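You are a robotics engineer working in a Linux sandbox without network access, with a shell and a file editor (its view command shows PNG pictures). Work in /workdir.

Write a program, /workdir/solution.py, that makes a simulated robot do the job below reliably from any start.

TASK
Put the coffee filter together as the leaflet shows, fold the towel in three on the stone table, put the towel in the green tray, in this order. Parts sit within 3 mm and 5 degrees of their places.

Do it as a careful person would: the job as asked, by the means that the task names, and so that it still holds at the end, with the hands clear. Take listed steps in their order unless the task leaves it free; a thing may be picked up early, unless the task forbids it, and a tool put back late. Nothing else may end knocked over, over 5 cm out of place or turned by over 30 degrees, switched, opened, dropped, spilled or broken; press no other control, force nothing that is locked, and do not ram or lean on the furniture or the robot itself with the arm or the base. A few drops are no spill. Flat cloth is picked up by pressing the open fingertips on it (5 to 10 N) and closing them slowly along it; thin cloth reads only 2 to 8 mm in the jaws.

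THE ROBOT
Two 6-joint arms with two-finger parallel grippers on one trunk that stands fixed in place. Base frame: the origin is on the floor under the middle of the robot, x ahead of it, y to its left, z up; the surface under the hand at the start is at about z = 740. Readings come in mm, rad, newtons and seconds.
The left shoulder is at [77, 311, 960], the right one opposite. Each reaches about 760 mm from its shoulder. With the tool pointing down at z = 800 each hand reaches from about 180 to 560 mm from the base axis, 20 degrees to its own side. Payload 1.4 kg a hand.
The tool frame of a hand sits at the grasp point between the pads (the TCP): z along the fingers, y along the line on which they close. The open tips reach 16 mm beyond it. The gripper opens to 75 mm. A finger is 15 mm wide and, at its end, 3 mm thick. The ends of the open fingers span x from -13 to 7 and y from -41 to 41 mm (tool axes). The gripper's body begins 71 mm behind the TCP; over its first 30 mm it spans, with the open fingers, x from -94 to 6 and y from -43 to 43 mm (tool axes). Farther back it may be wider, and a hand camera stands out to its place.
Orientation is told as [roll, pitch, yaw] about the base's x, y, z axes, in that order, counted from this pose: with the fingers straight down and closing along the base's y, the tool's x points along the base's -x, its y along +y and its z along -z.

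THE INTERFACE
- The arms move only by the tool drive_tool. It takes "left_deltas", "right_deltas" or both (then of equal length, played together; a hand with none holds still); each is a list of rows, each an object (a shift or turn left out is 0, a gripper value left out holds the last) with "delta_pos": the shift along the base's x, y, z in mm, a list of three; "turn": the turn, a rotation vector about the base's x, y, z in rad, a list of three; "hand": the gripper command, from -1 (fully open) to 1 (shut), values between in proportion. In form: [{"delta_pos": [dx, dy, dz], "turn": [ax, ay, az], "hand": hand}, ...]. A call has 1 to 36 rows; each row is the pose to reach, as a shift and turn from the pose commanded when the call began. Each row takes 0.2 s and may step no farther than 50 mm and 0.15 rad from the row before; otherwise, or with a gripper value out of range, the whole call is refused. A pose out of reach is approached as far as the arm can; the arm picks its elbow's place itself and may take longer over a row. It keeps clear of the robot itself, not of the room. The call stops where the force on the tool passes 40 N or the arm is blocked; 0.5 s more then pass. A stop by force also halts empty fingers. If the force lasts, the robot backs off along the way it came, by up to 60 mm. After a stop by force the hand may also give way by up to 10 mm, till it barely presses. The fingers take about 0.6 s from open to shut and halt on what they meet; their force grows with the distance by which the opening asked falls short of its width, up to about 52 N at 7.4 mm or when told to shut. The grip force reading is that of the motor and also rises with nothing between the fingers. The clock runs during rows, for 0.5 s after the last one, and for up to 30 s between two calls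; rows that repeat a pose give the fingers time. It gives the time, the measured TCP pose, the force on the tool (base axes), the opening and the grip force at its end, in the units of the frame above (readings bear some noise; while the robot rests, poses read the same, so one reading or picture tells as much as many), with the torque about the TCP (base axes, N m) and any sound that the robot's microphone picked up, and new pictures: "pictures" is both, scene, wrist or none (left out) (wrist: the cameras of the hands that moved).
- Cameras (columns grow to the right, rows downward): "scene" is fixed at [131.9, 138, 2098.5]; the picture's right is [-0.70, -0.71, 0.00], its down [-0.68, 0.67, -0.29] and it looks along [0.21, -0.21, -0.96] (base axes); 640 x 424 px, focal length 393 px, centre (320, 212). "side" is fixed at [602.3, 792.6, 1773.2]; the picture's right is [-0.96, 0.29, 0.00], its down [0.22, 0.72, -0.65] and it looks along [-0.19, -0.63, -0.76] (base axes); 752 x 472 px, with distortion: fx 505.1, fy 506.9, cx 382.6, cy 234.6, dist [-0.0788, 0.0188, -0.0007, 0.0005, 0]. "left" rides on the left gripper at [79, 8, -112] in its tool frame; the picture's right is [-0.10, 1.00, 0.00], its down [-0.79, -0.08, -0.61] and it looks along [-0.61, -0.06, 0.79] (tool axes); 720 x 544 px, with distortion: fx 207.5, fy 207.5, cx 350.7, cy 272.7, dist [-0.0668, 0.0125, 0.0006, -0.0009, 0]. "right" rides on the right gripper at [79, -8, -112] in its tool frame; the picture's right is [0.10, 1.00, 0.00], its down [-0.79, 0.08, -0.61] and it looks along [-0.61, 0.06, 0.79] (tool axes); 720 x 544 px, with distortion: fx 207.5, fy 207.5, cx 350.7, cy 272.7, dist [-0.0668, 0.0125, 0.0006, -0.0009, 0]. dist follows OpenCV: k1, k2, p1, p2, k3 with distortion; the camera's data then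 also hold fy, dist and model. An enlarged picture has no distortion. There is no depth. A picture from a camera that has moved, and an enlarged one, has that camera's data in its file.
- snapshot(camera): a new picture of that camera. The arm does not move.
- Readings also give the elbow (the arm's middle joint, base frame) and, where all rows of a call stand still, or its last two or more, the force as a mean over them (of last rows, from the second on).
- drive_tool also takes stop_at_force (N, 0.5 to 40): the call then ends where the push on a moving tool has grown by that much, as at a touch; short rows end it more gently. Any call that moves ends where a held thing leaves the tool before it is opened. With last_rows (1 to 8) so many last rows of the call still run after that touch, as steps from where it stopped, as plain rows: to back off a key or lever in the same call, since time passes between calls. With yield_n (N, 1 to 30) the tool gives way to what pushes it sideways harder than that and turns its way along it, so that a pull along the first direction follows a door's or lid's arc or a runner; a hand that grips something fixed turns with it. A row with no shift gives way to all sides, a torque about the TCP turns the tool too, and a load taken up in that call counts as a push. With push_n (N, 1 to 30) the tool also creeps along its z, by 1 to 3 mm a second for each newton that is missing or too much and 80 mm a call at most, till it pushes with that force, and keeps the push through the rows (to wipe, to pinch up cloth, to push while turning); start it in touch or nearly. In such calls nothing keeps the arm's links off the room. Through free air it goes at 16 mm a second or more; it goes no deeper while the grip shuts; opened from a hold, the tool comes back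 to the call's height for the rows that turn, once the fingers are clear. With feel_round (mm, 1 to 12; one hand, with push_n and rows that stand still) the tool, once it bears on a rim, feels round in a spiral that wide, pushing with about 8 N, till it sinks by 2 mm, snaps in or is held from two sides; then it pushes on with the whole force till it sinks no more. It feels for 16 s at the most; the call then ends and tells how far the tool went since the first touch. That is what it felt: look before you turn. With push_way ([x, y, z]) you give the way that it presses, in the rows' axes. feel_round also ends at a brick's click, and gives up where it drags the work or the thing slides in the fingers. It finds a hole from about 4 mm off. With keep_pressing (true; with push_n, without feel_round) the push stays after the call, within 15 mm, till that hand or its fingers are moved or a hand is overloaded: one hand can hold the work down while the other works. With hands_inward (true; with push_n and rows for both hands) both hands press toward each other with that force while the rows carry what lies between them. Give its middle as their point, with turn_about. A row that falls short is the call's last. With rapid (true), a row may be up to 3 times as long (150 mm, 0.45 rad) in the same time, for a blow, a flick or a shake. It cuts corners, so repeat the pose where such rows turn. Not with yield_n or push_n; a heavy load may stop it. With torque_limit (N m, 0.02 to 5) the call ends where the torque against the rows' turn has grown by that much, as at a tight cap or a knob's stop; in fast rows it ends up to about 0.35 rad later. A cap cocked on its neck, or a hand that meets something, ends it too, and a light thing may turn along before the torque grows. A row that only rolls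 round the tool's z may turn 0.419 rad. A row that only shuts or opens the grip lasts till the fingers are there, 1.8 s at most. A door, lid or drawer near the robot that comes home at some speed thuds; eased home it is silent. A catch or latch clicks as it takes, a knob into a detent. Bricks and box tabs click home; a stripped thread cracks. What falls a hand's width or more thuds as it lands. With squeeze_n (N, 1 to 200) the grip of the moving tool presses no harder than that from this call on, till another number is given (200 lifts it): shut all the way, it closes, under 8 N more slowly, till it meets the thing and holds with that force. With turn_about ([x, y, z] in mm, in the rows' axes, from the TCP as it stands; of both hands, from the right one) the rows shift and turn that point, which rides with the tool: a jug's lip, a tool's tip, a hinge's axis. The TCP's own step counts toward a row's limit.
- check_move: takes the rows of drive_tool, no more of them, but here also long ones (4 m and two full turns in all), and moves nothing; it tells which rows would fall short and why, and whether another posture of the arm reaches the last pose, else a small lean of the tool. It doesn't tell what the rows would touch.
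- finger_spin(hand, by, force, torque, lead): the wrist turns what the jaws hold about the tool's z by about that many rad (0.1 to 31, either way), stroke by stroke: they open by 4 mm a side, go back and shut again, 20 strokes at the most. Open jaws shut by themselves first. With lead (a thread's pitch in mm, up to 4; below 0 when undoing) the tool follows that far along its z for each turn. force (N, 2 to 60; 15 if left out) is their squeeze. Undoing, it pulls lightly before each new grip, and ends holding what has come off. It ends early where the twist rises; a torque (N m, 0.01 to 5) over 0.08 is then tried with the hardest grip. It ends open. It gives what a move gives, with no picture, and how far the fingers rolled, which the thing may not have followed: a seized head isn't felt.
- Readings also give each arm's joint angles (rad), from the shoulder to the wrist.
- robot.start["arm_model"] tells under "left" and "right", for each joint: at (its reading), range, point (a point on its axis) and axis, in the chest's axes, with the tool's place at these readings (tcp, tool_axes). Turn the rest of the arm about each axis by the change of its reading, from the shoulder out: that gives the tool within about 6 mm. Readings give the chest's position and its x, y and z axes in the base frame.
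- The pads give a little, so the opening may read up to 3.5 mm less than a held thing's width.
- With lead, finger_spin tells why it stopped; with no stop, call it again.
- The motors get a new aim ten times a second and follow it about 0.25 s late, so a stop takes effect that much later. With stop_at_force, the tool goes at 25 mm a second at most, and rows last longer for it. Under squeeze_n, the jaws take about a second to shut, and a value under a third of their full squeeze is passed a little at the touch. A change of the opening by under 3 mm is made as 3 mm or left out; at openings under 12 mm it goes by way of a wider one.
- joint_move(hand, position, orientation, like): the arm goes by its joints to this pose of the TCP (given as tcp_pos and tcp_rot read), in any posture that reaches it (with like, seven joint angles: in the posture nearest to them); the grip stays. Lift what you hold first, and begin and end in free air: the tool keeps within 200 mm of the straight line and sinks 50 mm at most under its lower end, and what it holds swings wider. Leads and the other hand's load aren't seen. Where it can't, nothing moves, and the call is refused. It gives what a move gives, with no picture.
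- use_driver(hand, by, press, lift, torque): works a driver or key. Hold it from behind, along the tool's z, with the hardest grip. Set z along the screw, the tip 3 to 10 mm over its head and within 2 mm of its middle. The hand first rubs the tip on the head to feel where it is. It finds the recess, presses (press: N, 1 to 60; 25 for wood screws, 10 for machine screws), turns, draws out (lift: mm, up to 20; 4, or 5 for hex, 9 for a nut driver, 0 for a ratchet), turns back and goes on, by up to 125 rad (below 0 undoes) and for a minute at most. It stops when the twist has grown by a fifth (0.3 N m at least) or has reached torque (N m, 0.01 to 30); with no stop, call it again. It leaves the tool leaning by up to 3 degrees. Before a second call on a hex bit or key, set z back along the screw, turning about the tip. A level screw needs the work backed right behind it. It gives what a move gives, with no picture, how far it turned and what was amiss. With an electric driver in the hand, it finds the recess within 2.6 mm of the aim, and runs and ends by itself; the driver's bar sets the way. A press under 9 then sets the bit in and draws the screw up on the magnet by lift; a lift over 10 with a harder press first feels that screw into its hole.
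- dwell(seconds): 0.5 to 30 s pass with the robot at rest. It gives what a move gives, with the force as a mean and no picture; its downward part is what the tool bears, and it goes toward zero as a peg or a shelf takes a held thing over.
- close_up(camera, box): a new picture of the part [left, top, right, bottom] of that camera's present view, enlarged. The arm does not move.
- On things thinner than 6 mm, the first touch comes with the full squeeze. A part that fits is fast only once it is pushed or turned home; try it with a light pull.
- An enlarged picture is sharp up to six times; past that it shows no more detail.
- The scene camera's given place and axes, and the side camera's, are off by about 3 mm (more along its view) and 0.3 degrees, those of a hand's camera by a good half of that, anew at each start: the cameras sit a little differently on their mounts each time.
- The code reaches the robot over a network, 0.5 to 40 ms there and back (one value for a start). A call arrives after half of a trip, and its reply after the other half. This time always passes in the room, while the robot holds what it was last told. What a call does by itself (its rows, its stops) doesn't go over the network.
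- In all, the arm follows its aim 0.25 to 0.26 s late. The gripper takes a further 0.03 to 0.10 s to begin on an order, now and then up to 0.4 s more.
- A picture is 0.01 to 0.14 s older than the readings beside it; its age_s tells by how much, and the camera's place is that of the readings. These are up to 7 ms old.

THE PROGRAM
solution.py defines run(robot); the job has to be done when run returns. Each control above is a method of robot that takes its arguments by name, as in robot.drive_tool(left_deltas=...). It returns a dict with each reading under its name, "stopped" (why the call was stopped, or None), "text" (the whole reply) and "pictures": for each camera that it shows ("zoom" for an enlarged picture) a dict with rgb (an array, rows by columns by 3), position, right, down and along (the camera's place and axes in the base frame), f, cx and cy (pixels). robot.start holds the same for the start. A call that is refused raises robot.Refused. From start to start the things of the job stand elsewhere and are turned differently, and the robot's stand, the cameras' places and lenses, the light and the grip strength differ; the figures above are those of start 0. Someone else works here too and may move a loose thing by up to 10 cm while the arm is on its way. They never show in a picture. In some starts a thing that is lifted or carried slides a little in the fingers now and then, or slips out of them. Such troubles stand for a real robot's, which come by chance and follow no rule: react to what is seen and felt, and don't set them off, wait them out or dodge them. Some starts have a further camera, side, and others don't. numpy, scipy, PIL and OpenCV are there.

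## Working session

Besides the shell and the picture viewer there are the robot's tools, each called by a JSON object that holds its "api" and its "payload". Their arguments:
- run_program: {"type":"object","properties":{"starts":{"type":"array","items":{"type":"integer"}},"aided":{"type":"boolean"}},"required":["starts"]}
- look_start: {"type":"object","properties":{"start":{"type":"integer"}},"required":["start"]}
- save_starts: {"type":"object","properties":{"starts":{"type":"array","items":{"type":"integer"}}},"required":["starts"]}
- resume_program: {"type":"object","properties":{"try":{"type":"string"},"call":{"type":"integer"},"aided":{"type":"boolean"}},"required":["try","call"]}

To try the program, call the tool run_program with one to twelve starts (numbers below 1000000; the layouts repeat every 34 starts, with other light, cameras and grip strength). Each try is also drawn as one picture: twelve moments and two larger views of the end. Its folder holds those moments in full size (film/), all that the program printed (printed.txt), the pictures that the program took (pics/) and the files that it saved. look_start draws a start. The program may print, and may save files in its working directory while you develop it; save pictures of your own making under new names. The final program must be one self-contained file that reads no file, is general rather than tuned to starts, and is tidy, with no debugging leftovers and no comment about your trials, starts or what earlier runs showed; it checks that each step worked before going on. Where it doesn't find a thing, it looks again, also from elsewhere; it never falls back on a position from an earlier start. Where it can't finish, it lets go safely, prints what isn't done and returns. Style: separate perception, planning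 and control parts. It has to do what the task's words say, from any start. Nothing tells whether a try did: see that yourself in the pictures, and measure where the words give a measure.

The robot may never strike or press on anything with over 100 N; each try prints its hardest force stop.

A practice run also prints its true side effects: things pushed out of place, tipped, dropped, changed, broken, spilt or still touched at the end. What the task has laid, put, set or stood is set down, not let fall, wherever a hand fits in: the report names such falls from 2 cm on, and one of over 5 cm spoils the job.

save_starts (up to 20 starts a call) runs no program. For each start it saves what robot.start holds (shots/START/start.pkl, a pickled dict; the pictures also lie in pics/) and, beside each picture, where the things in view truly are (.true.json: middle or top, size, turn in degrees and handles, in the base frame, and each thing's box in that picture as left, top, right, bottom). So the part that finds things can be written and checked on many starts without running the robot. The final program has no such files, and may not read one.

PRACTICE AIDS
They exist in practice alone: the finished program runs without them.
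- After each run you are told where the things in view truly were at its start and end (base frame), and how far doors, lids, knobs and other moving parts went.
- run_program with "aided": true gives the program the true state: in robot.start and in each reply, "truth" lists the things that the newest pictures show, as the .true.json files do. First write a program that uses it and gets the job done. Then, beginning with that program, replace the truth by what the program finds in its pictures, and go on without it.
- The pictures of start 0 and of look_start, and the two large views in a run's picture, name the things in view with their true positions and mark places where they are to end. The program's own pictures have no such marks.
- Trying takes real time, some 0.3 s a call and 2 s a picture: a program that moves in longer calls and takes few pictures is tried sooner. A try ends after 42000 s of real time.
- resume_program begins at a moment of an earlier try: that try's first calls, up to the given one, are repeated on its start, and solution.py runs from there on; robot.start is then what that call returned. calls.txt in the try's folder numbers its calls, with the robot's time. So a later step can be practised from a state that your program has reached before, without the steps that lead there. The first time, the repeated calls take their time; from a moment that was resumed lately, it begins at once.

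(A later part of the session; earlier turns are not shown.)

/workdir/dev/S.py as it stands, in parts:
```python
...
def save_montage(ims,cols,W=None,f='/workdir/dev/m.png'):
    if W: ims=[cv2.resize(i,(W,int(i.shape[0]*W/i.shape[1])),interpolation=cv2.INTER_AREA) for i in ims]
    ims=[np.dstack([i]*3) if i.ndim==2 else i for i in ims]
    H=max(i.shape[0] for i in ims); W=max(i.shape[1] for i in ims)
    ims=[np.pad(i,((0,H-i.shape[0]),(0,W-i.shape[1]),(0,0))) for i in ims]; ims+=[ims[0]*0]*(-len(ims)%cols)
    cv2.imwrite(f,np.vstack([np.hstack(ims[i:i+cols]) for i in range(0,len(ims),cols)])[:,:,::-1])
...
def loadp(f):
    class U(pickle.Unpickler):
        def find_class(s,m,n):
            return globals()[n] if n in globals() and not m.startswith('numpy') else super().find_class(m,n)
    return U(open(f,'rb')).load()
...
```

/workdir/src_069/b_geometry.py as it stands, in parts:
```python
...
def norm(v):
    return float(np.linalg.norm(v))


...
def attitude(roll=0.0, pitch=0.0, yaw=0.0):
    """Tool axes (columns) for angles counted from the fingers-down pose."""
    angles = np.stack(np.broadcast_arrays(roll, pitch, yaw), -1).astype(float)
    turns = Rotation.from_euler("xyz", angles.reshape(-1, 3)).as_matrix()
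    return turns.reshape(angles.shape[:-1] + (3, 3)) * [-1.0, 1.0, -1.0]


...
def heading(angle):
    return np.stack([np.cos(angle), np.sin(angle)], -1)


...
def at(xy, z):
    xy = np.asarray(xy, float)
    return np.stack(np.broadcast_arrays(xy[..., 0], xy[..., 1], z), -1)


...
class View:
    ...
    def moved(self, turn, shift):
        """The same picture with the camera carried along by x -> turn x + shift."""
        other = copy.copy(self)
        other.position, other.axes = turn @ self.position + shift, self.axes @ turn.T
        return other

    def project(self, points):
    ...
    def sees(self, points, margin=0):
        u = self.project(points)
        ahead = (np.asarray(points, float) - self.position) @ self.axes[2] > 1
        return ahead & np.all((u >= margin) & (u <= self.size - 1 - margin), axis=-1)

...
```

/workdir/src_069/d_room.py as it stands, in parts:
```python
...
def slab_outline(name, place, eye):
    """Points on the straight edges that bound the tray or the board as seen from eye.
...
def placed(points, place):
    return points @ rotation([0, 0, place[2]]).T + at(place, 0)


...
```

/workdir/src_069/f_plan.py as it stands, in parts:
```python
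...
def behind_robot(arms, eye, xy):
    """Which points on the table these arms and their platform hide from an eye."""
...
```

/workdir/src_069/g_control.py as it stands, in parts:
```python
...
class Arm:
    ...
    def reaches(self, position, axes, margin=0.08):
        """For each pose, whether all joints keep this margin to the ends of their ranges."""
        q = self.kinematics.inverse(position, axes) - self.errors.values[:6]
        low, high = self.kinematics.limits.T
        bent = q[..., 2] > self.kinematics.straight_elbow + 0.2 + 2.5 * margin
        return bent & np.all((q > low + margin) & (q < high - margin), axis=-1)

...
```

```bash
cd /workdir; cat src/g_control.py src/k_cloth.py
```

```text
# ======================================================================== control

class Arm:
    """One arm: its readings, its true pose and an estimate of the pose last commanded."""

    FRICTION = np.array([0.0015, 0.005, 0.003, 0.013, 0.011, 0.013])

    def __init__(self, side, start):
        self.side, self.sign = side, 1.0 if side == "left" else -1.0
        self.kinematics = Kinematics(start["arm_model"][side], start["chest position"], start["chest axes"])
        self.errors = ArmErrors(self.kinematics)
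        self.lean, self.lead, self.unsure = np.zeros(6), np.zeros(6), True
        self.read(start)
        self.aim = self.pose

    def read(self, reply):
        self.joints = np.array(reply[self.side + "_joint angles"], float)[Kinematics.JOINTS]
        self.read_pose = (np.array(reply[self.side + "_tcp_pos"], float), attitude(*reply[self.side + "_tcp_rot"]))
        self.opening = float(reply[self.side + "_opening"])
        self.force = np.array(reply[self.side + "_contact_force"], float)

    @property
    def angles(self):
        return self.joints + self.errors.shift(self.joints, self.lean)

    @property
    def pose(self):
        return self.kinematics.forward(self.angles)

    def reaches(self, position, axes, margin=0.08):
        """For each pose, whether all joints keep this margin to the ends of their ranges."""
        q = self.kinematics.inverse(position, axes) - self.errors.values[:6]
        low, high = self.kinematics.limits.T
        bent = q[..., 2] > self.kinematics.straight_elbow + 0.2 + 2.5 * margin
        return bent & np.all((q > low + margin) & (q < high - margin), axis=-1)

    def angles_for(self, position, axes):
        """The true joint angles for a pose, with the fingers leaning outward where only that reaches."""
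        hinge = at(-left_of(heading(self.kinematics.bearing(position))), 0)
        choices = Rotation.from_rotvec(np.arange(0.0, 1.0, 0.02)[:, None] * hinge).as_matrix() @ axes
        good = self.reaches(position, choices, 0.0)
        if not good.any():
            raise Failure(f"the {self.side} hand cannot reach {np.round(position).tolist()}")
        return self.kinematics.inverse(position, choices[good.argmax()])

    def reading_for(self, angles, lean):
        return angles - self.errors.shift(angles - self.errors.values[:6], lean)

    def least_tilt(self, point, yaw, own=np.zeros(3), margin=0.08):
        """The least outward tilt at which the tool's point own reaches each point; inf if none does."""
        tilts = np.arange(0.0, 1.55, 0.05)
        axes = attitude(0.0, -tilts, np.asarray(yaw)[..., None])
        good = self.reaches(np.asarray(point)[..., None, :] - axes @ own, axes, margin)
        return np.where(good.any(-1), tilts[good.argmax(-1)], np.inf)

    def commands(self, path, reversal):
        """Joint commands along a path, each led by the friction that the joint will meet."""
        q, lean, lead, plan = self.angles, self.lean, self.lead, []
        for position, axes, _ in path:
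            goal = self.angles_for(position, axes)
            new_lean = np.clip(lean + (goal - q) / (0.001 + 0.15 * self.FRICTION), -1, 1)
            lead = lead + reversal * (new_lean - lean) * self.FRICTION
            q, lean = goal, new_lean
            plan.append((self.reading_for(goal, lean) + lead, lean))
        return plan

    def arrived(self, command, lean, moved, plain):
        """Update the friction estimate after a call that ended at this command."""
        expected = lean * self.FRICTION
        surprise = command - self.joints - expected
        odd = not plain or np.any(abs(surprise) > 0.02 + self.FRICTION)
        self.lean = lean
        self.lead = expected if odd or self.unsure else expected + np.where(moved, 0.5, 1.0) * surprise
        self.unsure = odd


def line(start, position=None, axes=None, opening=None, step=40.0, count=None):
    """Waypoints (position, axes, opening) on the straight way from start."""
    position = start[0] if position is None else np.asarray(position, float)
    turn = np.zeros(3) if axes is None else rotvec(axes @ start[1].T)
    count = count or int(max(1, np.ceil(norm(position - start[0]) / step), np.ceil(norm(turn) / 0.12)))
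    return [(start[0] + (position - start[0]) * i / count, rotation(turn * i / count) @ start[1], opening)
            for i in range(1, count + 1)]


def through(start, poses, step=40.0):
    """Waypoints from start through poses given as (position, axes) or (position, axes, opening)."""
    path = []
    for pose in poses:
        path += line(path[-1] if path else start, *pose, step=step)
    return path


def grip_command(opening):
    return float(np.clip(1 - 2 * opening / FULL_OPENING, -1, 1))


class Rig:
    """The robot's arms and cameras, in true poses."""

    def __init__(self, robot):
        self.robot = robot
        self.arms = {side: Arm(side, robot.start) for side in SIDES}
        self.scene_error = np.zeros(6)
        self.lenses = {name: View(robot.start["pictures"][name]) for name in SIDES + ("scene",)}
        for side, arm in self.arms.items():
            position, axes = arm.read_pose
            self.lenses[side] = self.lenses[side].moved(axes.T, -axes.T @ position)
        self.stopped, self.cut_short, self.still, self.time = None, False, True, 0.0

    def take(self, reply):
        for arm in self.arms.values():
            arm.read(reply)
        self.cut_short = bool(reply["stopped"]) or "stopped in row" in reply["text"]
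        self.stopped, self.still, self.time = reply["stopped"], False, reply["time_s"]

    def rest(self):
        """Let the arms come to rest, so that a picture fits the readings."""
        if not self.still:
            self.take(self.robot.dwell(seconds=0.5))
            self.still = True

    @staticmethod
    def rows(arm, commands, openings):
        p0, r0 = arm.kinematics.forward(arm.joints + arm.lead)
        rows = []
        for command, opening in zip(commands, openings):
            position, axes = arm.kinematics.forward(command)
            rows.append({"delta_pos": (position - p0).tolist(), "turn": rotvec(axes @ r0.T).tolist()})
            if opening is not None:
                rows[-1]["hand"] = grip_command(opening)
        return rows

    def divided(self, plans):
        """Each arm's rows (command, lean, opening), with the steps that are too long divided."""
        plans = {side: [(self.arms[side].joints + self.arms[side].lead, None, None)] + plan
                 for side, plan in plans.items()}
        sizes = []
        for side, plan in plans.items():
            poses = [self.arms[side].kinematics.forward(entry[0]) for entry in plan]
            sizes.append([max(norm(p1 - p0) / 49, norm(rotvec(r1 @ r0.T)) / 0.147)
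                          for (p0, r0), (p1, r1) in zip(poses, poses[1:])])
        parts = [1 if size < 1 else int(np.ceil(1.2 * size)) for size in np.max(sizes, axis=0)]
        return {side: [(a[0] + (b[0] - a[0]) * (k + 1) / n, b[1], b[2])
                       for a, b, n in zip(plan, plan[1:], parts) for k in range(n)] for side, plan in plans.items()}

    def play(self, paths, reversal=1.0, **options):
        """Move the hands together along paths of equal length; tells whether they got to the ends."""
        plans = {side: [(*entry, point[2]) for entry, point in zip(self.arms[side].commands(path, reversal), path)]
                 for side, path in paths.items()}
        whole = True
        while whole and any(plans.values()):
            plans = self.divided(plans)
            count = max(map(len, plans.values()))
            size = int(np.ceil(count / np.ceil(count / 36)))
            whole = self.play_rows({side: plan[:size] for side, plan in plans.items()}, options)
            plans = {side: plan[size:] for side, plan in plans.items()}
        for side, path in paths.items():
            self.arms[side].aim = path[-1][:2] if whole else self.arms[side].pose
        return whole

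    def play_rows(self, plans, options):
        before, whole = {side: self.arms[side].joints for side in plans}, True
        self.drive({side: self.rows(self.arms[side], [row[0] for row in plan], [row[2] for row in plan])
                    for side, plan in plans.items()}, options)
        for side, plan in plans.items():
            arm = self.arms[side]
            short = self.cut_short or norm(arm.kinematics.forward(plan[-1][0])[0] - arm.read_pose[0]) > 25
            command, lean, _ = min(plan, key=lambda row: norm(row[0] - arm.joints)) if short else plan[-1]
            arm.arrived(command, lean, abs(arm.joints - before[side]) > 0.003, not short)
            whole &= not short
        return whole

    def drive(self, rows, options):
        try:
            self.take(self.robot.drive_tool(**{side + "_deltas": rows[side] for side in rows}, **options))
        except self.robot.Refused as refusal:
            raise Failure(f"a move was refused ({refusal})") from refusal

    def move(self, side, position=None, axes=None, opening=None, step=40.0, **options):
        return self.play({side: line(self.arms[side].aim, position, axes, opening, step)}, **options)

    def move_all(self, poses, step=40.0, **options):
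        """Take several hands through their poses, in step with each other from pose to pose."""
        paths = {side: [] for side in poses}
        for goals in zip(*poses.values()):
            starts = {side: paths[side][-1] if paths[side] else self.arms[side].aim for side in poses}
            count = max(len(line(starts[side], *goal, step=step)) for side, goal in zip(poses, goals))
            for side, goal in zip(poses, goals):
                paths[side] += line(starts[side], *goal, count=count)
        return self.play(paths, **options)

    def settle(self, poses, tolerance=1.5, tries=3):
        """Work off what friction has left between the hands and their poses."""
        for _ in range(tries):
            paths = {}
            for side, (position, axes) in poses.items():
                p, r = self.arms[side].pose
                if norm(p - position) > tolerance or norm(rotvec(r @ axes.T)) > 0.012 * tolerance:
                    self.arms[side].unsure = True
                    self.arms[side].lead = self.arms[side].lean * Arm.FRICTION
                    paths[side] = line((p, r), position, axes, step=15.0)
            if not paths:
                break
            self.play(paths, reversal=0.75)

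    def shift(self, side, way, **options):
        """Move a hand by this much from where it truly is, without turning it."""
        start = self.arms[side].pose
        return self.play({side: line(start, start[0] + way, step=10.0)}, **options)

    def nudge(self, side, own, goal, tolerance, tries=4):
        """Bring the tool's point own to the goal with the three stiff joints alone."""
        arm = self.arms[side]
        for count in range(tries):
            self.rest()
            position, axes, points, hinges = arm.kinematics.chain(arm.angles)
            point = position + axes @ own
            if norm((goal - point) * [1, 1, 0.6]) < tolerance:
                break
            step = np.linalg.solve(np.cross(hinges[:3], point - points[:3]).T, goal - point)
            self.play({side: [(*arm.kinematics.forward(arm.angles + np.r_[step, 0, 0, 0]), None)]},
                      reversal=0.35 if count else 0.7)

    def stand(self, openings, shifts=None, **options):
        """Work the fingers through these openings (None holds), with no step of the arms but these small shifts."""
        rows = {side: [{} if w is None else {"hand": grip_command(w)} for w in widths]
                for side, widths in openings.items()}
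        for side in shifts or ():
            for row, shift in zip(rows[side], shifts[side]):
                row["delta_pos"] = shift.tolist()
        self.drive(rows, options)
        if "push_n" in options:
            for side in openings:
                arm = self.arms[side]
                arm.aim, arm.unsure = arm.pose, True

    def is_clear(self, paths):
        """Whether the robot itself finds these paths free and in reach."""
        rows = {}
        for side, path in paths.items():
            arm = self.arms[side]
            commands = [command for command, _ in arm.commands(path[::-1][::1 + len(path) // 36][::-1], 0.0)]
            rows[side + "_deltas"] = self.rows(arm, commands, [None] * len(commands))
        try:
            return "short" not in self.robot.check_move(**rows)["text"]
        except self.robot.Refused:
            return False

    def true_view(self, camera, view):
        if camera == "scene":
            return correct_scene(view, self.scene_error)
        arm = self.arms[camera]
        return arm.errors.correct(view, arm.joints, arm.lean)

    def lens(self, camera):
        """A camera as it now truly stands, without a new picture."""
        if camera == "scene":
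            return self.true_view(camera, self.lenses[camera])
        position, axes = self.arms[camera].read_pose
        return self.true_view(camera, self.lenses[camera].moved(axes, position))

    def raw_picture(self, camera):
        self.rest()
        return View(self.robot.snapshot(camera=camera)["pictures"][camera])

    def picture(self, camera):
        return self.true_view(camera, self.raw_picture(camera))

    def close_up(self, camera, points):
        """An enlarged picture that holds these points, as far as the camera sees them."""
        self.rest()
        lens = self.lens(camera)
        pixels = np.clip(lens.project(points), 0, lens.size)
        low, high = pixels.min(0), pixels.max(0)
        half = lens.size * np.clip(np.max((high - low) / lens.size), 1 / 6, 0.95) / 2
        middle = np.clip((low + high) / 2, half, lens.size - half)
        box = [int(round(v)) for v in np.r_[middle - half, middle + half]]
        return self.true_view(camera, View(self.robot.close_up(camera=camera, box=box)["pictures"]["zoom"]))


def around(point, radius):
    """Points that bound a ball."""
    return np.asarray(point, float) + radius * np.r_[np.eye(3), -np.eye(3)]


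# ======================================================================== control: cloth

class ClothHands:
    """Pinching and carrying cloth."""

    WIDE, EMPTY, FULL_PINCH = 45.0, 0.55, 1.15

    def __init__(self, bench):
        self.bench, self.rig, self.arms = bench, bench.rig, bench.rig.arms

    def tip(self, side):
        position, axes = self.arms[side].pose
        return position + axes @ FINGERTIP

    def stance(self, side):
        roll, _, yaw = angles_of(self.arms[side].aim[1])
        return stance(self.tip(side), self.tip(side)[2], yaw, roll)

    def raised(self, side, z):
        """The hand's stance, at this height if that is higher."""
        return at_height(self.stance(side), max(self.tip(side)[2], z))

    def span(self):
        return norm(self.tip("left") - self.tip("right"))

    def tension(self):
        """The pull between the hands, as the swing joints feel it, which have the least friction."""
        swings = {side: left_of(heading(arm.kinematics.bearing(self.tip(side)))) for side, arm in self.arms.items()}
        shares = np.array([swings[side] @ unit(self.tip(OTHER[side]) - self.tip(side))[:2] for side in SIDES])
        return shares @ [swings[side] @ self.arms[side].force[:2] for side in SIDES] / (shares @ shares)

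    def holding(self, sides=SIDES):
        return [side for side in sides if self.EMPTY < self.arms[side].opening < 28]

    def carry(self, ways, step=40.0, openings=None, best_tilt=0.1, **options):
        """Follow the ways, also after the cloth has slipped; tells whether the hands got to the ends."""
        route = Route(self.bench.room, self.arms, ways, step, best_tilt)
        if route.lack > Route.MARGIN:
            raise Failure("there is no clear way for the hands")
        paths = route.paths(openings)
        for _ in range(4):
            if self.rig.play(paths, **options):
                return True
            if self.rig.stopped or not self.rig.cut_short:
                break
            gaps = sum(np.linalg.norm([p for p, _, _ in path] - self.arms[side].pose[0], axis=1)
                       for side, path in paths.items())
            paths = {side: path[int(gaps.argmin()):] for side, path in paths.items()}
        return False

    def press(self, widths, shifts, squeeze):
        """Press the fingertips down while the fingers go through these openings."""
        for _ in range(4):
            self.rig.stand(widths, shifts, push_n=7.0, push_way=[0, 0, -1], squeeze_n=squeeze)
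            if not self.rig.cut_short:
                break
            widths, shifts = {side: [0.0, 0.0] for side in widths}, None

    def close(self, pinches):
        """Close the fingers slowly along the cloth, and harder where it has not yet folded up between them."""
        self.rig.settle({side: self.arms[side].aim for side in pinches}, 2.0, 1)
        shares = np.r_[np.zeros(8), np.linspace(0, 1, 8)]
        self.press({side: pinch.width * (1 - shares) for side, pinch in pinches.items()},
                   {side: np.outer(np.r_[shares[1:], 1], at(pinch.sweep, 0)) for side, pinch in pinches.items()}, 15.0)
        stiff = [side for side, pinch in pinches.items() if self.arms[side].opening > 8 or pinch.edge.layers > 1]
        if stiff:
            self.press({side: [0.0] * 2 for side in stiff}, None, 32.0)

    def pinch(self, pinches):
        """Make the pinches; gives the hands that then hold cloth."""
        if not self.carry({side: pinch.way() for side, pinch in pinches.items()}, (45.0, 40.0, 14.0),
                          {side: pinch.width for side, pinch in pinches.items()}):
            self.rig.stand({side: [self.WIDE] for side in pinches})
            return []
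        self.close(pinches)
        return [side for side in self.holding(pinches) if self.arms[side].opening > self.FULL_PINCH]

    def open_empty(self):
        """Open the hands that are shut on nothing, or on too little to be felt."""
        sides = [side for side in SIDES if self.arms[side].opening <= self.EMPTY]
        if sides:
            self.rig.stand({side: [self.WIDE] * 2 for side in sides})

    def wipe(self, side, outward, floor, places):
        """Loosen a grip and go through places (outward, height), as far out as there is room."""
        here = self.stance(side)
        space = self.bench.room.finger_space(here[:2] + np.outer(np.arange(12, 58), outward))
        reach = np.argmax(np.r_[space, -1] < 0)
        self.rig.stand({side: [max(self.arms[side].opening + 8, 14.0)] * 2})
        self.carry({side: [stance(here[:2] + min(out, reach) * outward, floor + height, *here[3:])
                           for out, height in places]}, 14.0)

    def smooth_out(self, floor=TABLE_Z):
        """Let go of the cloth's side edges and unroll them, each while the other hand holds the cloth in place."""
        leftward, stroke = unit((self.tip("left") - self.tip("right"))[:2]), [(4, 7), (38, 7), (45, 38)]
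        self.wipe("left", leftward, floor, stroke + [(-8, 42), (-8, 10)])
        self.rig.stand({"left": [None] * 4}, push_n=4.0, push_way=[0, 0, -1], keep_pressing=True)
        self.wipe("right", -leftward, floor, stroke)
        self.let_go(SIDES, 22.0)

    def slide(self, way, tilt):
        """Take the tray by its rim with the right hand and lead it along a way; tells whether it came along."""
        arm, width = self.arms["right"], 20.0
        approach = [at_height(way[0], z) for z in (TRAVEL_Z, TRAY_RIM_Z + 12)]
        self.carry({"right": approach}, (45.0, 35.0), {"right": width}, tilt)
        self.rig.settle({"right": arm.aim}, 1.5, 2)
        try:
            if not self.carry({"right": way[:1]}, 10.0, best_tilt=tilt, stop_at_force=14.0):
                return False
            self.rig.stand({"right": [0.0] * 2}, squeeze_n=50.0)
            eased = {"right": [at_height(place, place[2] + 2) for place in way]}
            return bool(self.holding(["right"]) and self.carry(eased, 25.0, best_tilt=tilt) and self.holding(["right"]))
        finally:
            self.let_go(["right"], width)

    def shove(self, side, first, last, tilt):
        """Feel for the table with a hand's open fingertips and lead them just over it from one stance to another."""
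        self.carry({side: [at_height(first, z) for z in (TRAVEL_Z, BOARD_Z + 40, BOARD_Z + 8)]},
                   (45.0, 40.0, 14.0), {side: FULL_OPENING}, tilt)
        self.rig.settle({side: self.arms[side].aim}, 1.5, 2)
        self.rig.stand({side: [None] * 10}, push_n=3.0, push_way=[0, 0, -1])
        z = self.tip(side)[2] + 3
        places = np.linspace(at_height(first, z), at_height(last, z), 2 + int(norm(last - first) / 25))
        on_table = abs(z - TABLE_Z - 8 * np.sin(tilt)) < 11
        for place in places if on_table else ():
            if not self.rig.play(Route(self.bench.room.bare(), self.arms, {side: [place]}, 6.0, tilt).paths()):
                break
            self.rig.nudge(side, FINGERTIP, at(self.tip(side), z), 0.8, 2)
        self.rig.shift(side, at(-10 * unit((last - first)[:2]), 10))
        self.rig.shift(side, (TRAVEL_Z - self.tip(side)[2]) * UP)

    def let_go(self, sides, width=WIDE):
        """Open the fingers so far, draw them up and open them wide."""
        self.rig.stand({side: [width] * 2 for side in sides})
        ways = {side: [self.raised(side, z) for z in (self.tip(side)[2] + 25, TRAVEL_Z)] for side in sides}
        self.rig.play(Route(self.bench.room, self.arms, ways, (15.0, 45.0)).paths())
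        if width < self.WIDE:
            self.rig.stand({side: [self.WIDE] * 2 for side in sides})
```

```bash
cd /workdir/dev; cat mk.sh; cat e20.py; cat e42.py; cat S.py; cat t96.py; cat t95.py; cat lg.sh
```

```text
#!/bin/bash
# usage: mk.sh [dev files...] -> solution.py = src/*.py + dev files
cd /workdir/dev; if [ $# -gt 0 ]; then cat $(LC_ALL=C ls ../src/*.py) "$@" z_wrap.py; else cat $(LC_ALL=C ls ../src/*.py); fi > /workdir/solution.py; python3 -m py_compile /workdir/solution.py
_FI,_TI,_job=FilterJob.__init__,TowelJob.__init__,run
def dev_fi(self,B): checkpoint(B,B.rig,'cal'); _FI(self,B); FD['J']=self
def dev_ti(self,B):
    note(FD['J'],'END'); B.park(); checkpoint(B,B.rig,'filter'); DEV['limit']=B.rig.robot.t+LIMIT; DEV['t0']=B.rig.robot.t; DEV['J']=self; _TI(self,B)
FilterJob.__init__,TowelJob.__init__=dev_fi,dev_ti
_fpd=FilterJob.put_down
def dev_fpd(self):
    if sys.exc_info()[1]: print('FILTERFAIL',sys.exc_info()[1])
    _fpd(self)
FilterJob.put_down=dev_fpd
LIMIT=1900
def run(robot):
    spy=Spy(robot); _job(spy); print('DONE t%d towel %d'%(spy.t,spy.t-DEV.get('t0',0)))
def run(robot):
    B=restore(robot,'059','filter'); rig=B.rig; rig.still=False; DEV['limit']=rig.robot.t+1500
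    J=DEV['J']=TowelJob(B)
    try: J.run()
    except (Failure,SystemError) as e: print('EXC',e)
    B.park(); print('DONE',rig.robot.t)
# loads the current src modules into one namespace:  from S import *
import glob as _g, json, os, pickle, sys, time, glob
for _f in sorted(_g.glob('/workdir/src/*.py')): exec(compile(open(_f).read(),_f,'exec'),globals())
np.set_printoptions(precision=2,suppress=True,linewidth=170)
def truth(s):
    th={}
    for f in glob.glob(f'/workdir/shots/{s%34}/pics/*.true.json'):
        for t in json.load(open(f))['things']: th[t['name']]=t
    return th
def start(s): return pickle.load(open(f'/workdir/shots/{s}/start.pkl','rb'))
def loadv(f):
    f=f[:-4] if f.endswith('.png') else f
    j=f+'.json' if os.path.exists(f+'.json') else os.path.join(os.path.dirname(f),'000_'+f.split('_')[-1]+'.json')
    c=json.load(open(j)); c['rgb']=cv2.imread(f+'.png')[:,:,::-1].copy(); return View(c)
def save_montage(ims,cols,W=None,f='/workdir/dev/m.png'):
    if W: ims=[cv2.resize(i,(W,int(i.shape[0]*W/i.shape[1])),interpolation=cv2.INTER_AREA) for i in ims]
    ims=[np.dstack([i]*3) if i.ndim==2 else i for i in ims]
    H=max(i.shape[0] for i in ims); W=max(i.shape[1] for i in ims)
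    ims=[np.pad(i,((0,H-i.shape[0]),(0,W-i.shape[1]),(0,0))) for i in ims]; ims+=[ims[0]*0]*(-len(ims)%cols)
    cv2.imwrite(f,np.vstack([np.hstack(ims[i:i+cols]) for i in range(0,len(ims),cols)])[:,:,::-1])
sys.modules['<run_path>']=sys.modules[__name__]
def scatter(x,y,c,title='',W=480):
    im=np.full((W,W,3),255,np.uint8); x,y=np.asarray(x,float),np.asarray(y,float)
    if not len(x): return im
    lo=np.array([x.min(),y.min()]); hi=np.array([x.max(),y.max()])+1e-6; P=lambda a,b:(int(35+(a-lo[0])/(hi[0]-lo[0])*(W-45)),int(W-25-(b-lo[1])/(hi[1]-lo[1])*(W-50)))
    for k in (0,1):
        st=10**np.floor(np.log10(hi[k]-lo[k])); st=st/5 if (hi[k]-lo[k])/st<2 else st/2 if (hi[k]-lo[k])/st<5 else st
        for t in np.arange(np.ceil(lo[k]/st)*st,hi[k],st):
            a,b=(P(t,lo[1]),P(t,hi[1])) if k==0 else (P(lo[0],t),P(hi[0],t)); cv2.line(im,a,b,(220,220,220)); cv2.putText(im,'%g'%round(t,4),(a[0]-12,W-8) if k==0 else (0,a[1]+4),0,.4,(0,0,0))
    for a,b,k in zip(x,y,np.broadcast_to(c,x.shape)): cv2.circle(im,P(a,b),2,[(0,0,255),(255,0,0),(0,160,0),(0,0,0)][int(k)],-1)
    cv2.putText(im,title,(40,15),0,.5,(0,0,0)); return im
def loadp(f):
    class U(pickle.Unpickler):
        def find_class(s,m,n):
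            return globals()[n] if n in globals() and not m.startswith('numpy') else super().find_class(m,n)
    return U(open(f,'rb')).load()
def cloth_of(f):
    v,t,slabs,to,origin,count,col,lane,tag,hid=loadp(f); hid=np.unpackbits(hid)[:count*count].reshape(count,count)>0
    sl={n:Rect(p[:2],p[2],*SLABS[n][0]) for n,p in slabs.items()}; tb=table_frame(sl['tray'],sl['board'])
    c=Cloth(v,origin+count*.75,count*.75,col,lambda xy:(tb.distance(xy)>40)|(sl['board'].distance(xy)<4),lambda xy:cv2.dilate(cv2.resize(hid.astype(np.uint8),xy.shape[:2]),disc(int(os.environ.get('DIL',0))))>0)
    c.lane,c.C,c.tag,c.view=lane,np.array(t['own_corners'])+to,tag,v; return c
from cv import *
ims=[]
for s,ck,l in ((286,717,720),(406,607,610),(406,832,835),(304,575,578)):
    J,n,T=loadp(f'/workdir/runs/069_start{s}/ck_f_{ck}.pkl'); J.rig.is_clear=lambda p:True; c=cloth_of(f'/workdir/runs/069_start{s}/look_{l}.pkl')
    P=J.planner; P.room=room=J.bench.room; pk=P.packet(c); dock=tray_dock(pk,room); E=TrayErrand(J.home,P.lane,room.table)
    print(s,'packet',P.lane.local(pk.middle),pk.angle-P.lane.angle-np.pi/2,'dock',pk.local(dock.middle),room.tray_space(dock.outline()).min(),'lies',lies_at(room.tray,dock,22))
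    im=base_map(s)[0]; poly(im,room.table,(255,255,0)); poly(im,room.board,(255,0,0),2); poly(im,pk,(255,0,255),2); poly(im,dock,(0,255,0),2)
    for carried in (False,True):
        co,sp=E.course(room,dock,pk,carried); print('  course',carried,sp,[Route(room,P.arms,{'right':w},np.inf).lack for _,w in E.ways(co,carried)])
        if carried:
            for r in co: poly(im,r,(0,255,255))
    print('  move',E.move(P,dock,pk) is not None)
    P.room=Room(room.table,dock,room.board,room.posts); ins=P.grip_inset(c,pk); print('  draw',ins,list(P.draw_in(pk,ins,0)[0]))
    for side,arm in P.arms.items():
        e=Edge(pk.point(arm.sign*pk.length/2,ins-pk.width/2),arm.sign*pk.along,layers=3); p=Pinch(e,pk.angle-np.pi/2); f=p.xy + np.outer([-1, 1], left_of(heading(p.yaw))) * (p.width / 2 + 5)
        print('   ',side,e.point,len(P.pinches(side,e,True)),list(P.side_pinches({side:e},pk.angle-np.pi/2)),P.room.finger_space(f),room.table.distance(f))
    ims.append(im)
save_montage(ims,2,700)
from cv import *
exec(open('t86.py').read().split('for s in (48')[0].split('\n',1)[1])
def reach(P,along,layers):
    L=P.lane
    return min([a for a in range(-100,200,10) if P.side_pinches({'left':Edge(L.point(along,a),L.across,55.,.9*(layers==1),-L.along,layers)},L.angle)],default=None)
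for f in ('068_start270/trouble_655.pkl','068_start116/trouble_457.pkl'):
    J=loadp('/workdir/runs/'+f); B=J.bench; rig=J.rig; rig.is_clear=lambda p:True
    for s,a in rig.arms.items(): a.aim=B.rest_pose(s)
    t0=time.time(); P=TowelPlanner(B.room,rig); print(f,P.lane.middle,P.lane.angle,time.time()-t0)
    for w,L in sorted(P.slanting_lanes(),key=by_worth,reverse=True)[:14]:
        P.lane=L; P.tail_lines={s:P.tail_line(s) for s in SIDES}
        print(int(w),L.middle,round(L.angle,1),P.fits(P.abreast(((45, 0, HEM_HANG_Z, NARROW), (10, 0, TABLE_Z, NARROW + 40), (-2 * THIRD, 0, TABLE_Z + 1, NARROW)))),report(P),reach(P,-40,1),reach(P,-150,3))
#!/bin/bash
# lg.sh RUN pattern [starts]
cd /workdir; r=$1; p=$2; shift; shift
for d in $(ls -d runs/${r}_start* | sort -V); do s=${d##*start}; if [ $# -gt 0 ] && [[ ! " $* " =~ " $s " ]]; then continue; fi; echo "== $s"; grep -E "$p" $d/log.txt | cut -c1-${W:-130}; grep -A40 "^EXC" $d/log.txt | grep -E '^  File|Failure|Error' | sed 's/.*, in //' | tr '\n' '>' | cut -c1-220; done
```

```bash
cd /workdir/dev; ls ../runs/069_start184/pics ../runs/069_start338/pics | head -40; cat > /tmp/v.py <<'E'
from S import *
ims=[]
for s in (184,218,338):
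    fs=sorted(glob.glob(f'/workdir/runs/069_start{s}/pics/*scene.png'))
    for f in fs[:2]: ims.append(cv2.imread(f)[:,:,::-1])
    fs=sorted(glob.glob(f'/workdir/runs/069_start{s}/pics/*right.png')); ims.append(cv2.resize(cv2.imread(fs[-1])[:,:,::-1],(561,424)))
save_montage(ims,3)
E
PYTHONPATH=. python3 /tmp/v.py; cat cv.py | head -60
```

```text
../runs/069_start184/pics:
000_left.json
000_left.png
000_right.json
000_right.png
000_scene.json
000_scene.png
000_side.json
000_side.png
003_scene.json
003_scene.png
006_left.json
006_left.png
011_right.json
011_right.png

../runs/069_start338/pics:
000_left.json
000_left.png
000_right.json
000_right.png
000_scene.json
000_scene.png
000_side.json
000_side.png
003_scene.json
003_scene.png
006_left.json
006_left.png
011_right.json
011_right.png
from S import *
K=2.0
def Pm(p): return (int((400-p[1])/K),int((950-p[0])/K))
def base_map(s):
    v=View(start(s%34)['pictures']['scene'])
    x,y=np.mgrid[950:-200:-K,400:-950:-K]; px=v.project(np.c_[x.ravel(),y.ravel(),0*x.ravel()+740]).reshape(*x.shape,2).astype(np.float32)
    return np.clip(cv2.remap(v.rgb,px[...,0],px[...,1],cv2.INTER_LINEAR)*1.0,0,255).astype(np.uint8),np.stack([x,y],-1)
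def poly(im,r,c,t=1): cv2.polylines(im,[np.array([Pm(p) for p in r.corners()])],True,c,t)
def corner_bench(s,run='059',shift=None):
    B,n,T=loadp(f'/workdir/runs/{run}_start{s}/ck_cal.pkl'); rig=B.rig; rig.is_clear=lambda p:True
    def post(): bd=B.slab('board'); B.posts=[(*min((bd.point(a,0) for a in(-112,112)),key=lambda p:p[0]),28.,892.)]
    post(); P=TowelPlanner(B.room,rig); g=board_aside(B.room)
    B.slabs['board']=np.r_[g.middle if shift is None else B.slab('board').middle+shift*B.table.across,g.angle]; post()
    return B,TowelPlanner(B.room,rig)Traceback (most recent call last):
  File "/tmp/v.py", line 1, in <module>
    from S import *
  File "/workdir/dev/S.py", line 3, in <module>
    for _f in sorted(_g.glob('/workdir/src/*.py')): exec(compile(open(_f).read(),_f,'exec'),globals())
                                                    ~~~~^^^^^^^^^^^^^^^^^^^^^^^^^^^^^^^^^^^^^^^^^^^^^^
  File "/workdir/src/a_head.py", line 8, in <module>
    import cv2
ModuleNotFoundError: No module named 'cv2'
```

View /workdir/dev/m.png

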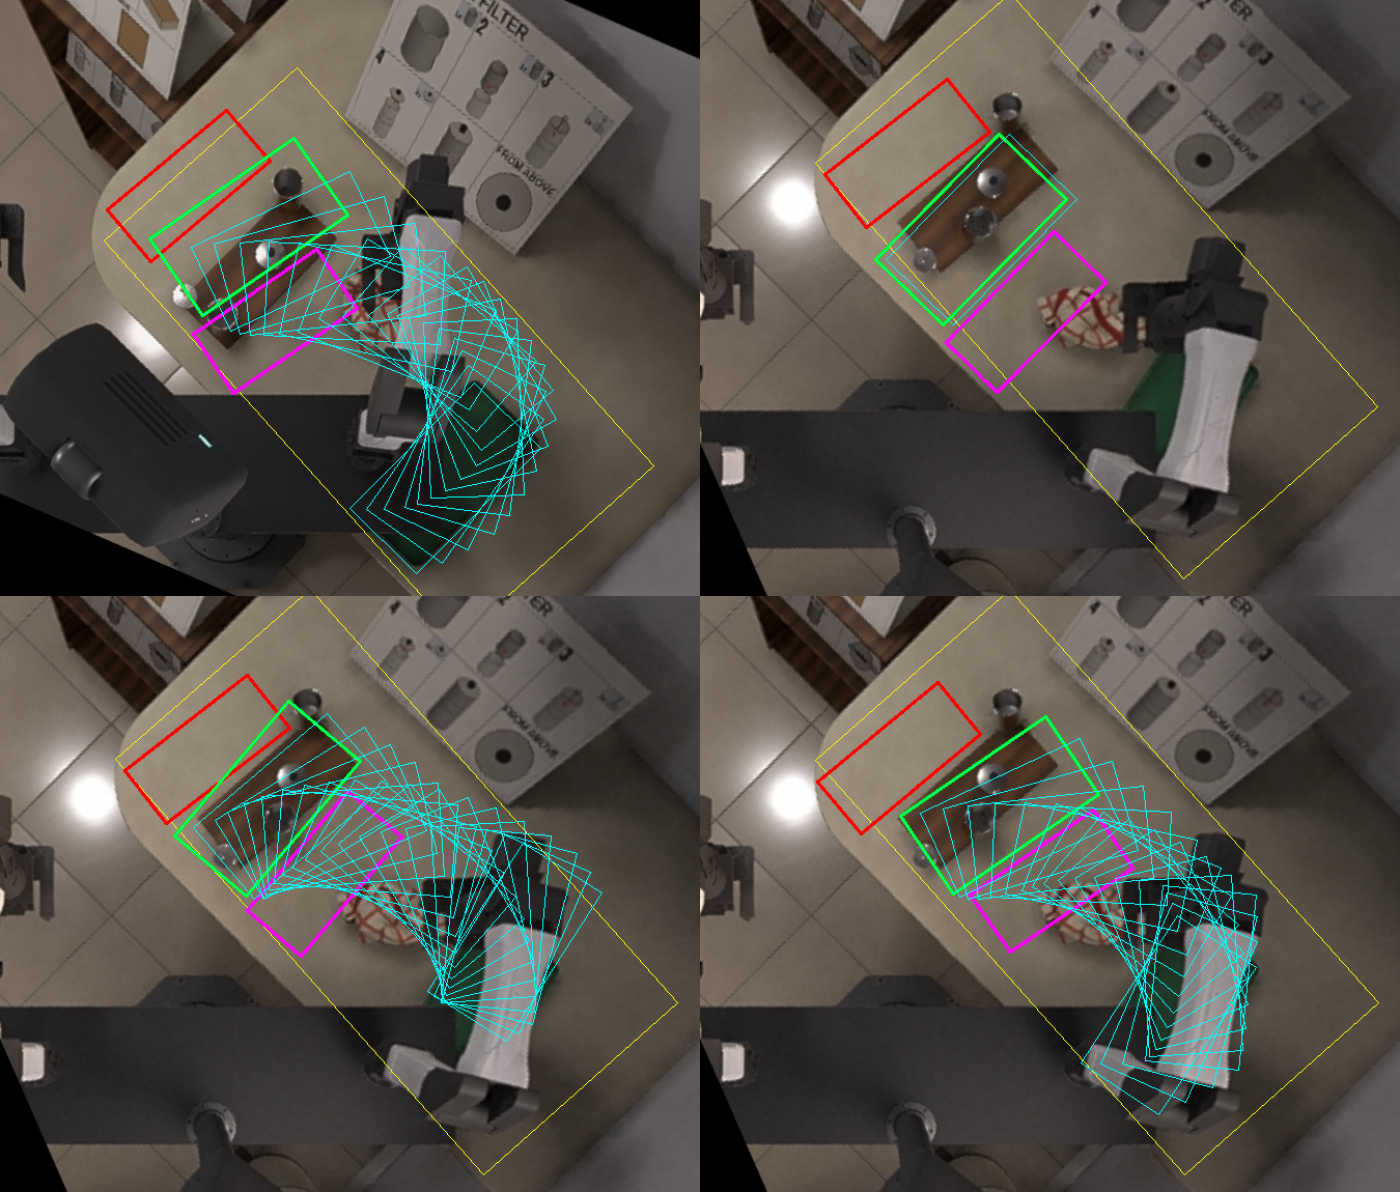

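```bash
cd /workdir/dev; PYTHONPATH=.:$PYTHONPATH python3 /tmp/v.py
```

```text
(no output)
```

View /workdir/dev/m.png

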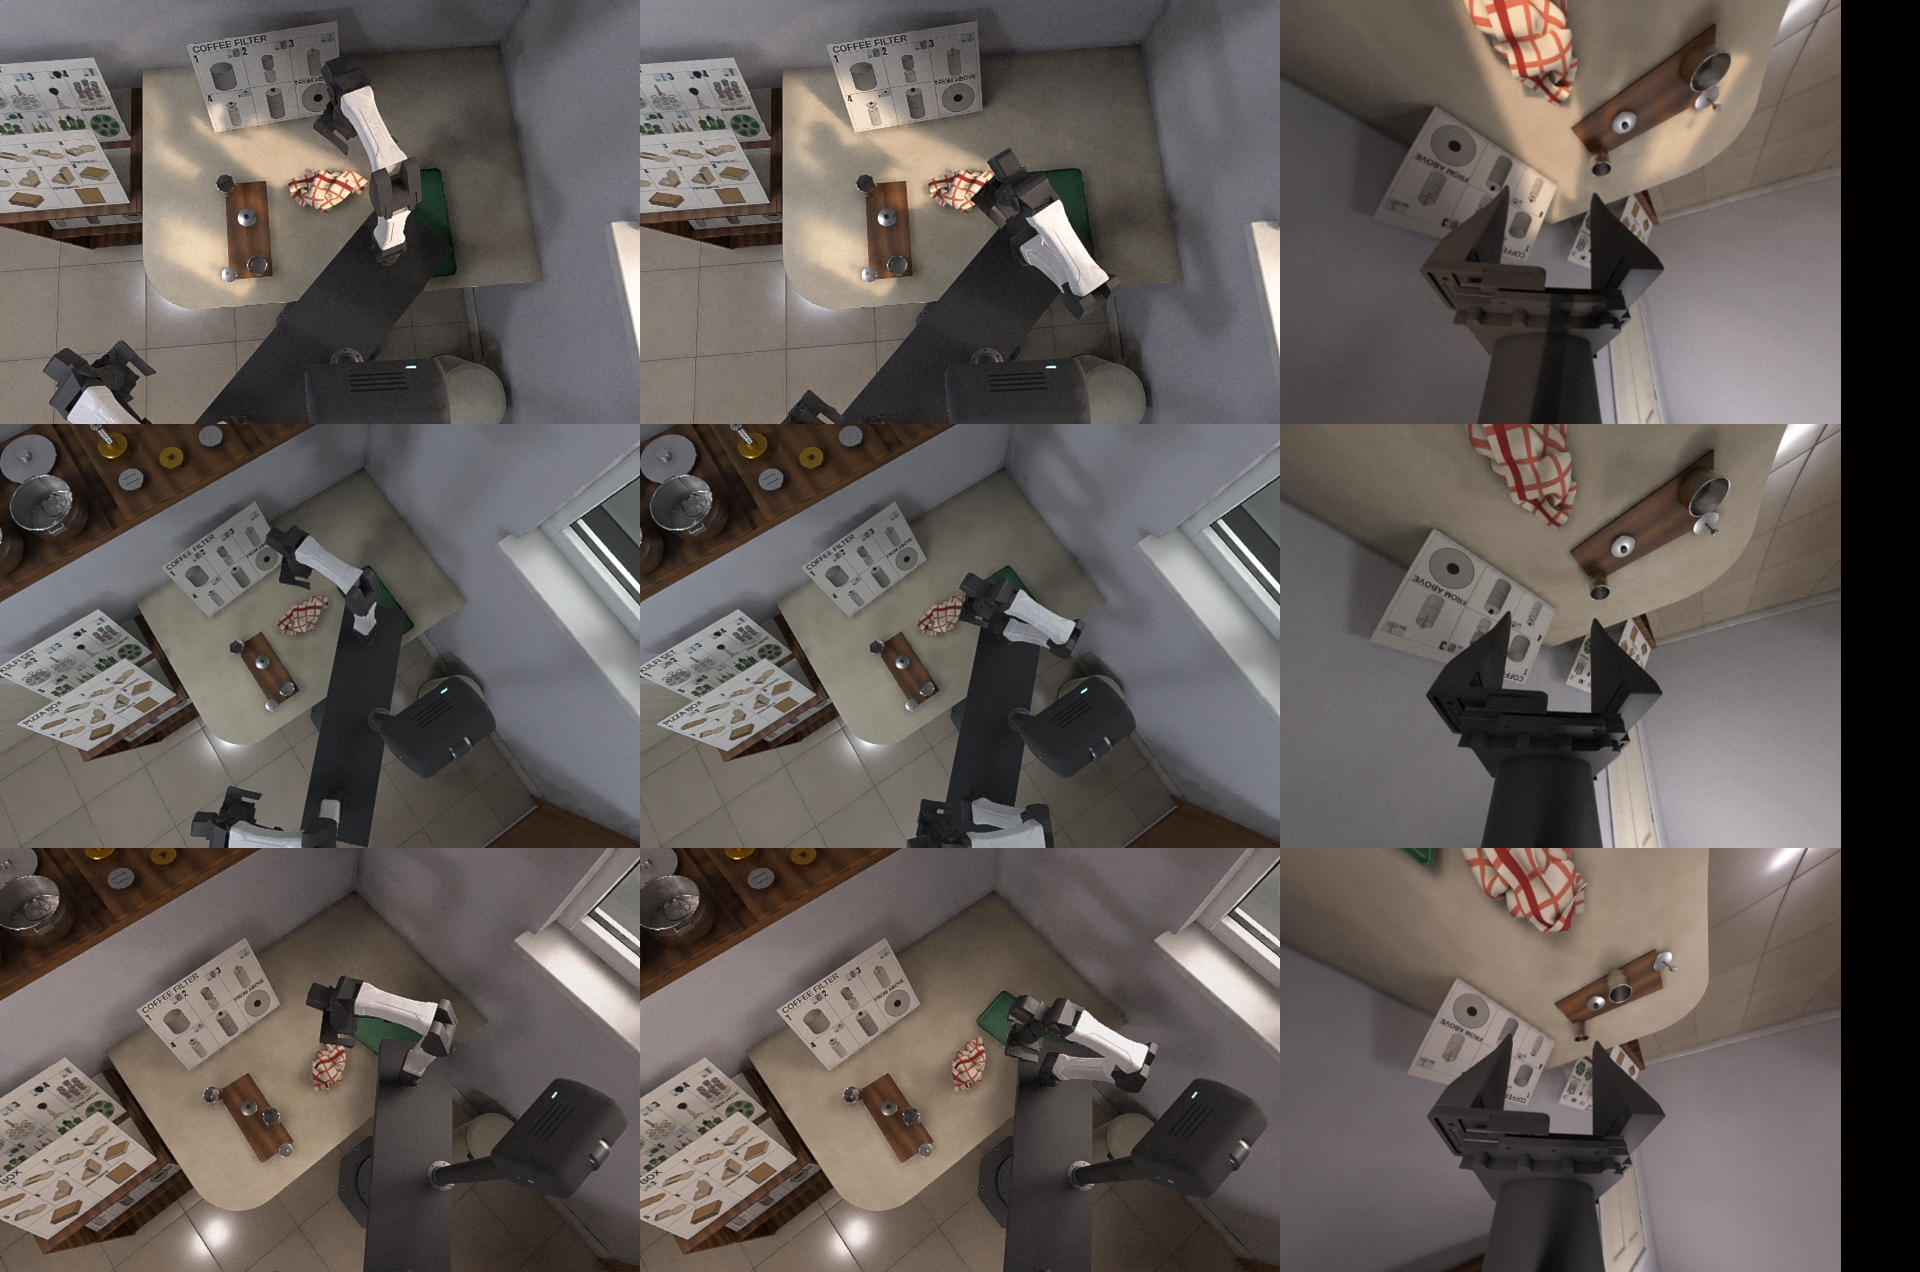

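```bash
cd /workdir/dev; cat > t97.py <<'E'
from cv import *
Bs=[loadp(f'/workdir/runs/069_start{s}/ck_cal.pkl')[0] for s in (286,252,304,372)]
res=[]
for sw,reach,z,tilt,turn in itertools.product((-0.7,-0.9,-1.1,-1.3,-1.5),(200,250,300,350),(960,1000,1040),(-0.4,-0.2,0,0.2),(0,-0.5,-1.0,-1.4)):
    fr=[]
    for B in Bs:
        arm=B.rig.arms['right']; p=at(arm.kinematics.base+reach*heading(sw),z); R=attitude(0.,-tilt,sw+turn)
        if not arm.reaches(p,R,0.1): fr.append(0); continue
        v=B.rig.lenses['right'].moved(R,p); own,_=slab_outline('tray',B.slabs['tray'],v.position); pts=placed(own,B.slabs['tray']); px=v.project(pts)
        ok=v.sees(pts,25)&(np.linalg.norm(px-v.centre,axis=1)<1.6*v.focal[0])&~behind_robot([],v.position,pts[:,:2])&~((px[:,1]>230)&(abs(px[:,0]-335)<170))
        fr.append(ok.mean())
    res.append((min(fr)+0.3*np.mean(fr),sw,reach,z,tilt,turn,np.round(fr,2)))
res.sort(key=by_worth,reverse=True)
for r in res[:12]: print(r)
print()
for r in [r for r in res if r[5]==0][:6]: print(r)
E
python3 t97.py; W=170 ./lg.sh 069 '^(TRAY|TROUBLE|PACKET|LANE)' 286 | head -30; ls ../runs/069_start286/pics | grep scene.png | tail -30 | tr '\n' ' '
```

```text
(np.float64(0.9493055555555555), -1.3, 300, 960, 0, -1.0, array([0.72, 0.72, 0.82, 0.76]))
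(np.float64(0.9446759259259259), -1.1, 350, 960, 0, -1.0, array([0.7 , 0.71, 0.92, 0.88]))
(np.float64(0.9043981481481481), -1.1, 300, 1000, 0.2, -1.4, array([0.68, 0.68, 0.85, 0.84]))
(np.float64(0.8946759259259259), -1.3, 350, 960, 0.2, -1.4, array([0.78, 0.79, 0.68, 0.68]))
(np.float64(0.8810185185185185), -1.5, 250, 960, 0, -0.5, array([0.66, 0.67, 0.84, 0.81]))
(np.float64(0.880787037037037), -1.5, 250, 1000, 0, -1.0, array([0.68, 0.68, 0.7 , 0.68]))
(np.float64(0.8789351851851852), -1.5, 250, 1000, 0, -0.5, array([0.66, 0.66, 0.82, 0.81]))
(np.float64(0.8770833333333332), -1.1, 300, 1000, 0.2, -1.0, array([0.67, 0.67, 0.76, 0.71]))
(np.float64(0.8743055555555554), -1.1, 300, 960, 0.2, -1.0, array([0.67, 0.67, 0.74, 0.69]))
(np.float64(0.8724537037037037), -0.9, 300, 960, 0.2, -1.0, array([0.65, 0.65, 0.84, 0.85]))
(np.float64(0.8631944444444444), -0.9, 300, 1000, 0.2, -1.0, array([0.64, 0.65, 0.85, 0.85]))
(np.float64(0.8601851851851852), -1.5, 350, 960, 0, -1.4, array([0.69, 0.69, 0.67, 0.66]))

(np.float64(0.8587962962962963), -1.5, 250, 1000, 0, 0, array([0.66, 0.66, 0.69, 0.69]))
(np.float64(0.819212962962963), -1.5, 250, 960, 0, 0, array([0.63, 0.64, 0.63, 0.63]))
(np.float64(0.7837962962962963), -1.3, 250, 1000, 0, 0, array([0.6 , 0.6 , 0.61, 0.61]))
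(np.float64(0.7777777777777778), -1.5, 200, 1040, 0.2, 0, array([0.58, 0.58, 0.72, 0.7 ]))
(np.float64(0.762037037037037), -1.5, 250, 1000, 0.2, 0, array([0.56, 0.56, 0.76, 0.74]))
(np.float64(0.7606481481481481), -1.5, 250, 1040, 0.2, 0, array([0.56, 0.56, 0.75, 0.73]))
== 286
LANE None
LANE (array([460., -40.]), 0.7000000000000001, {'left': (array([479.3, -62.9]), array([ 223.8, -189.1])), 'right': (array([299. , -97.2]), array([ 333.3, -380.1]))})
TROUBLE #426 the hands have no room to lay the towel run>from_one_hand>go>first_fit
TROUBLE #443 the hands have no room to lay the towel run>from_one_hand>go>first_fit
PACKET #720 t1097 flaw 14 true [ 4 10  4  8] hems 271 279 288 x 138 out 446 at [-15 446] z 26
TRAY #722-736 off [-94   3] turn -1 z 751.0 True
TRAY #738-752 off [-45   7] turn -1 z 751.0 True
TRAY #754-766 off [-7  5] turn -1 z 751.0 True
TRAY #768-780 off [-6  6] turn -0 z 751.0 True
TRAY #782-794 off [-6  6] turn -0 z 751.0 True
TRAY #796-808 off [-5  6] turn -0 z 751.0 True
TRAY #810-822 off [-5  5] turn -0 z 751.0 True
TRAY #824-836 off [-5  6] turn -0 z 751.0 True
TRAY #838-850 off [-6  6] turn -1 z 751.0 True
TRAY #852-864 off [-6  6] turn -0 z 751.0 True
TRAY #866-878 off [-4  6] turn -1 z 751.0 True
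TRAY #880-892 off [-6  6] turn -1 z 751.0 True
TRAY #894-906 off [-4  6] turn -0 z 751.0 True
TRAY #908-920 off [-7  6] turn -1 z 751.0 True
TRAY #922-934 off [-6  6] turn -0 z 751.0 True
TRAY #936-948 off [-5  6] turn -1 z 751.0 True
TRAY #950-962 off [-5  6] turn -0 z 751.0 True
TRAY #964-976 off [-6  6] turn -0 z 751.0 True
TRAY #978-990 off [-4  6] turn -0 z 751.0 True
TRAY #992-1004 off [-5  6] turn -0 z 751.0 True
TRAY #1006-1018 off [-6  6] turn -0 z 751.0 True
TRAY #1020-1032 off [-5  6] turn -0 z 751.0 True
TRAY #1034-1046 off [-5  6] turn -0 z 751.0 True
TRAY #1048-1060 off [-6  6] turn -0 z 751.0 True
788_scene.png 803_scene.png 804_scene.png 817_scene.png 818_scene.png 831_scene.png 832_scene.png 845_scene.png 846_scene.png 859_scene.png 860_scene.png 873_scene.png 874_scene.png 887_scene.png 888_scene.png 901_scene.png 902_scene.png 915_scene.png 916_scene.png 929_scene.png 930_scene.png 943_scene.png 944_scene.png 957_scene.png 958_scene.png 971_scene.png 972_scene.png 985_scene.png 986_scene.png 999_scene.png 
```

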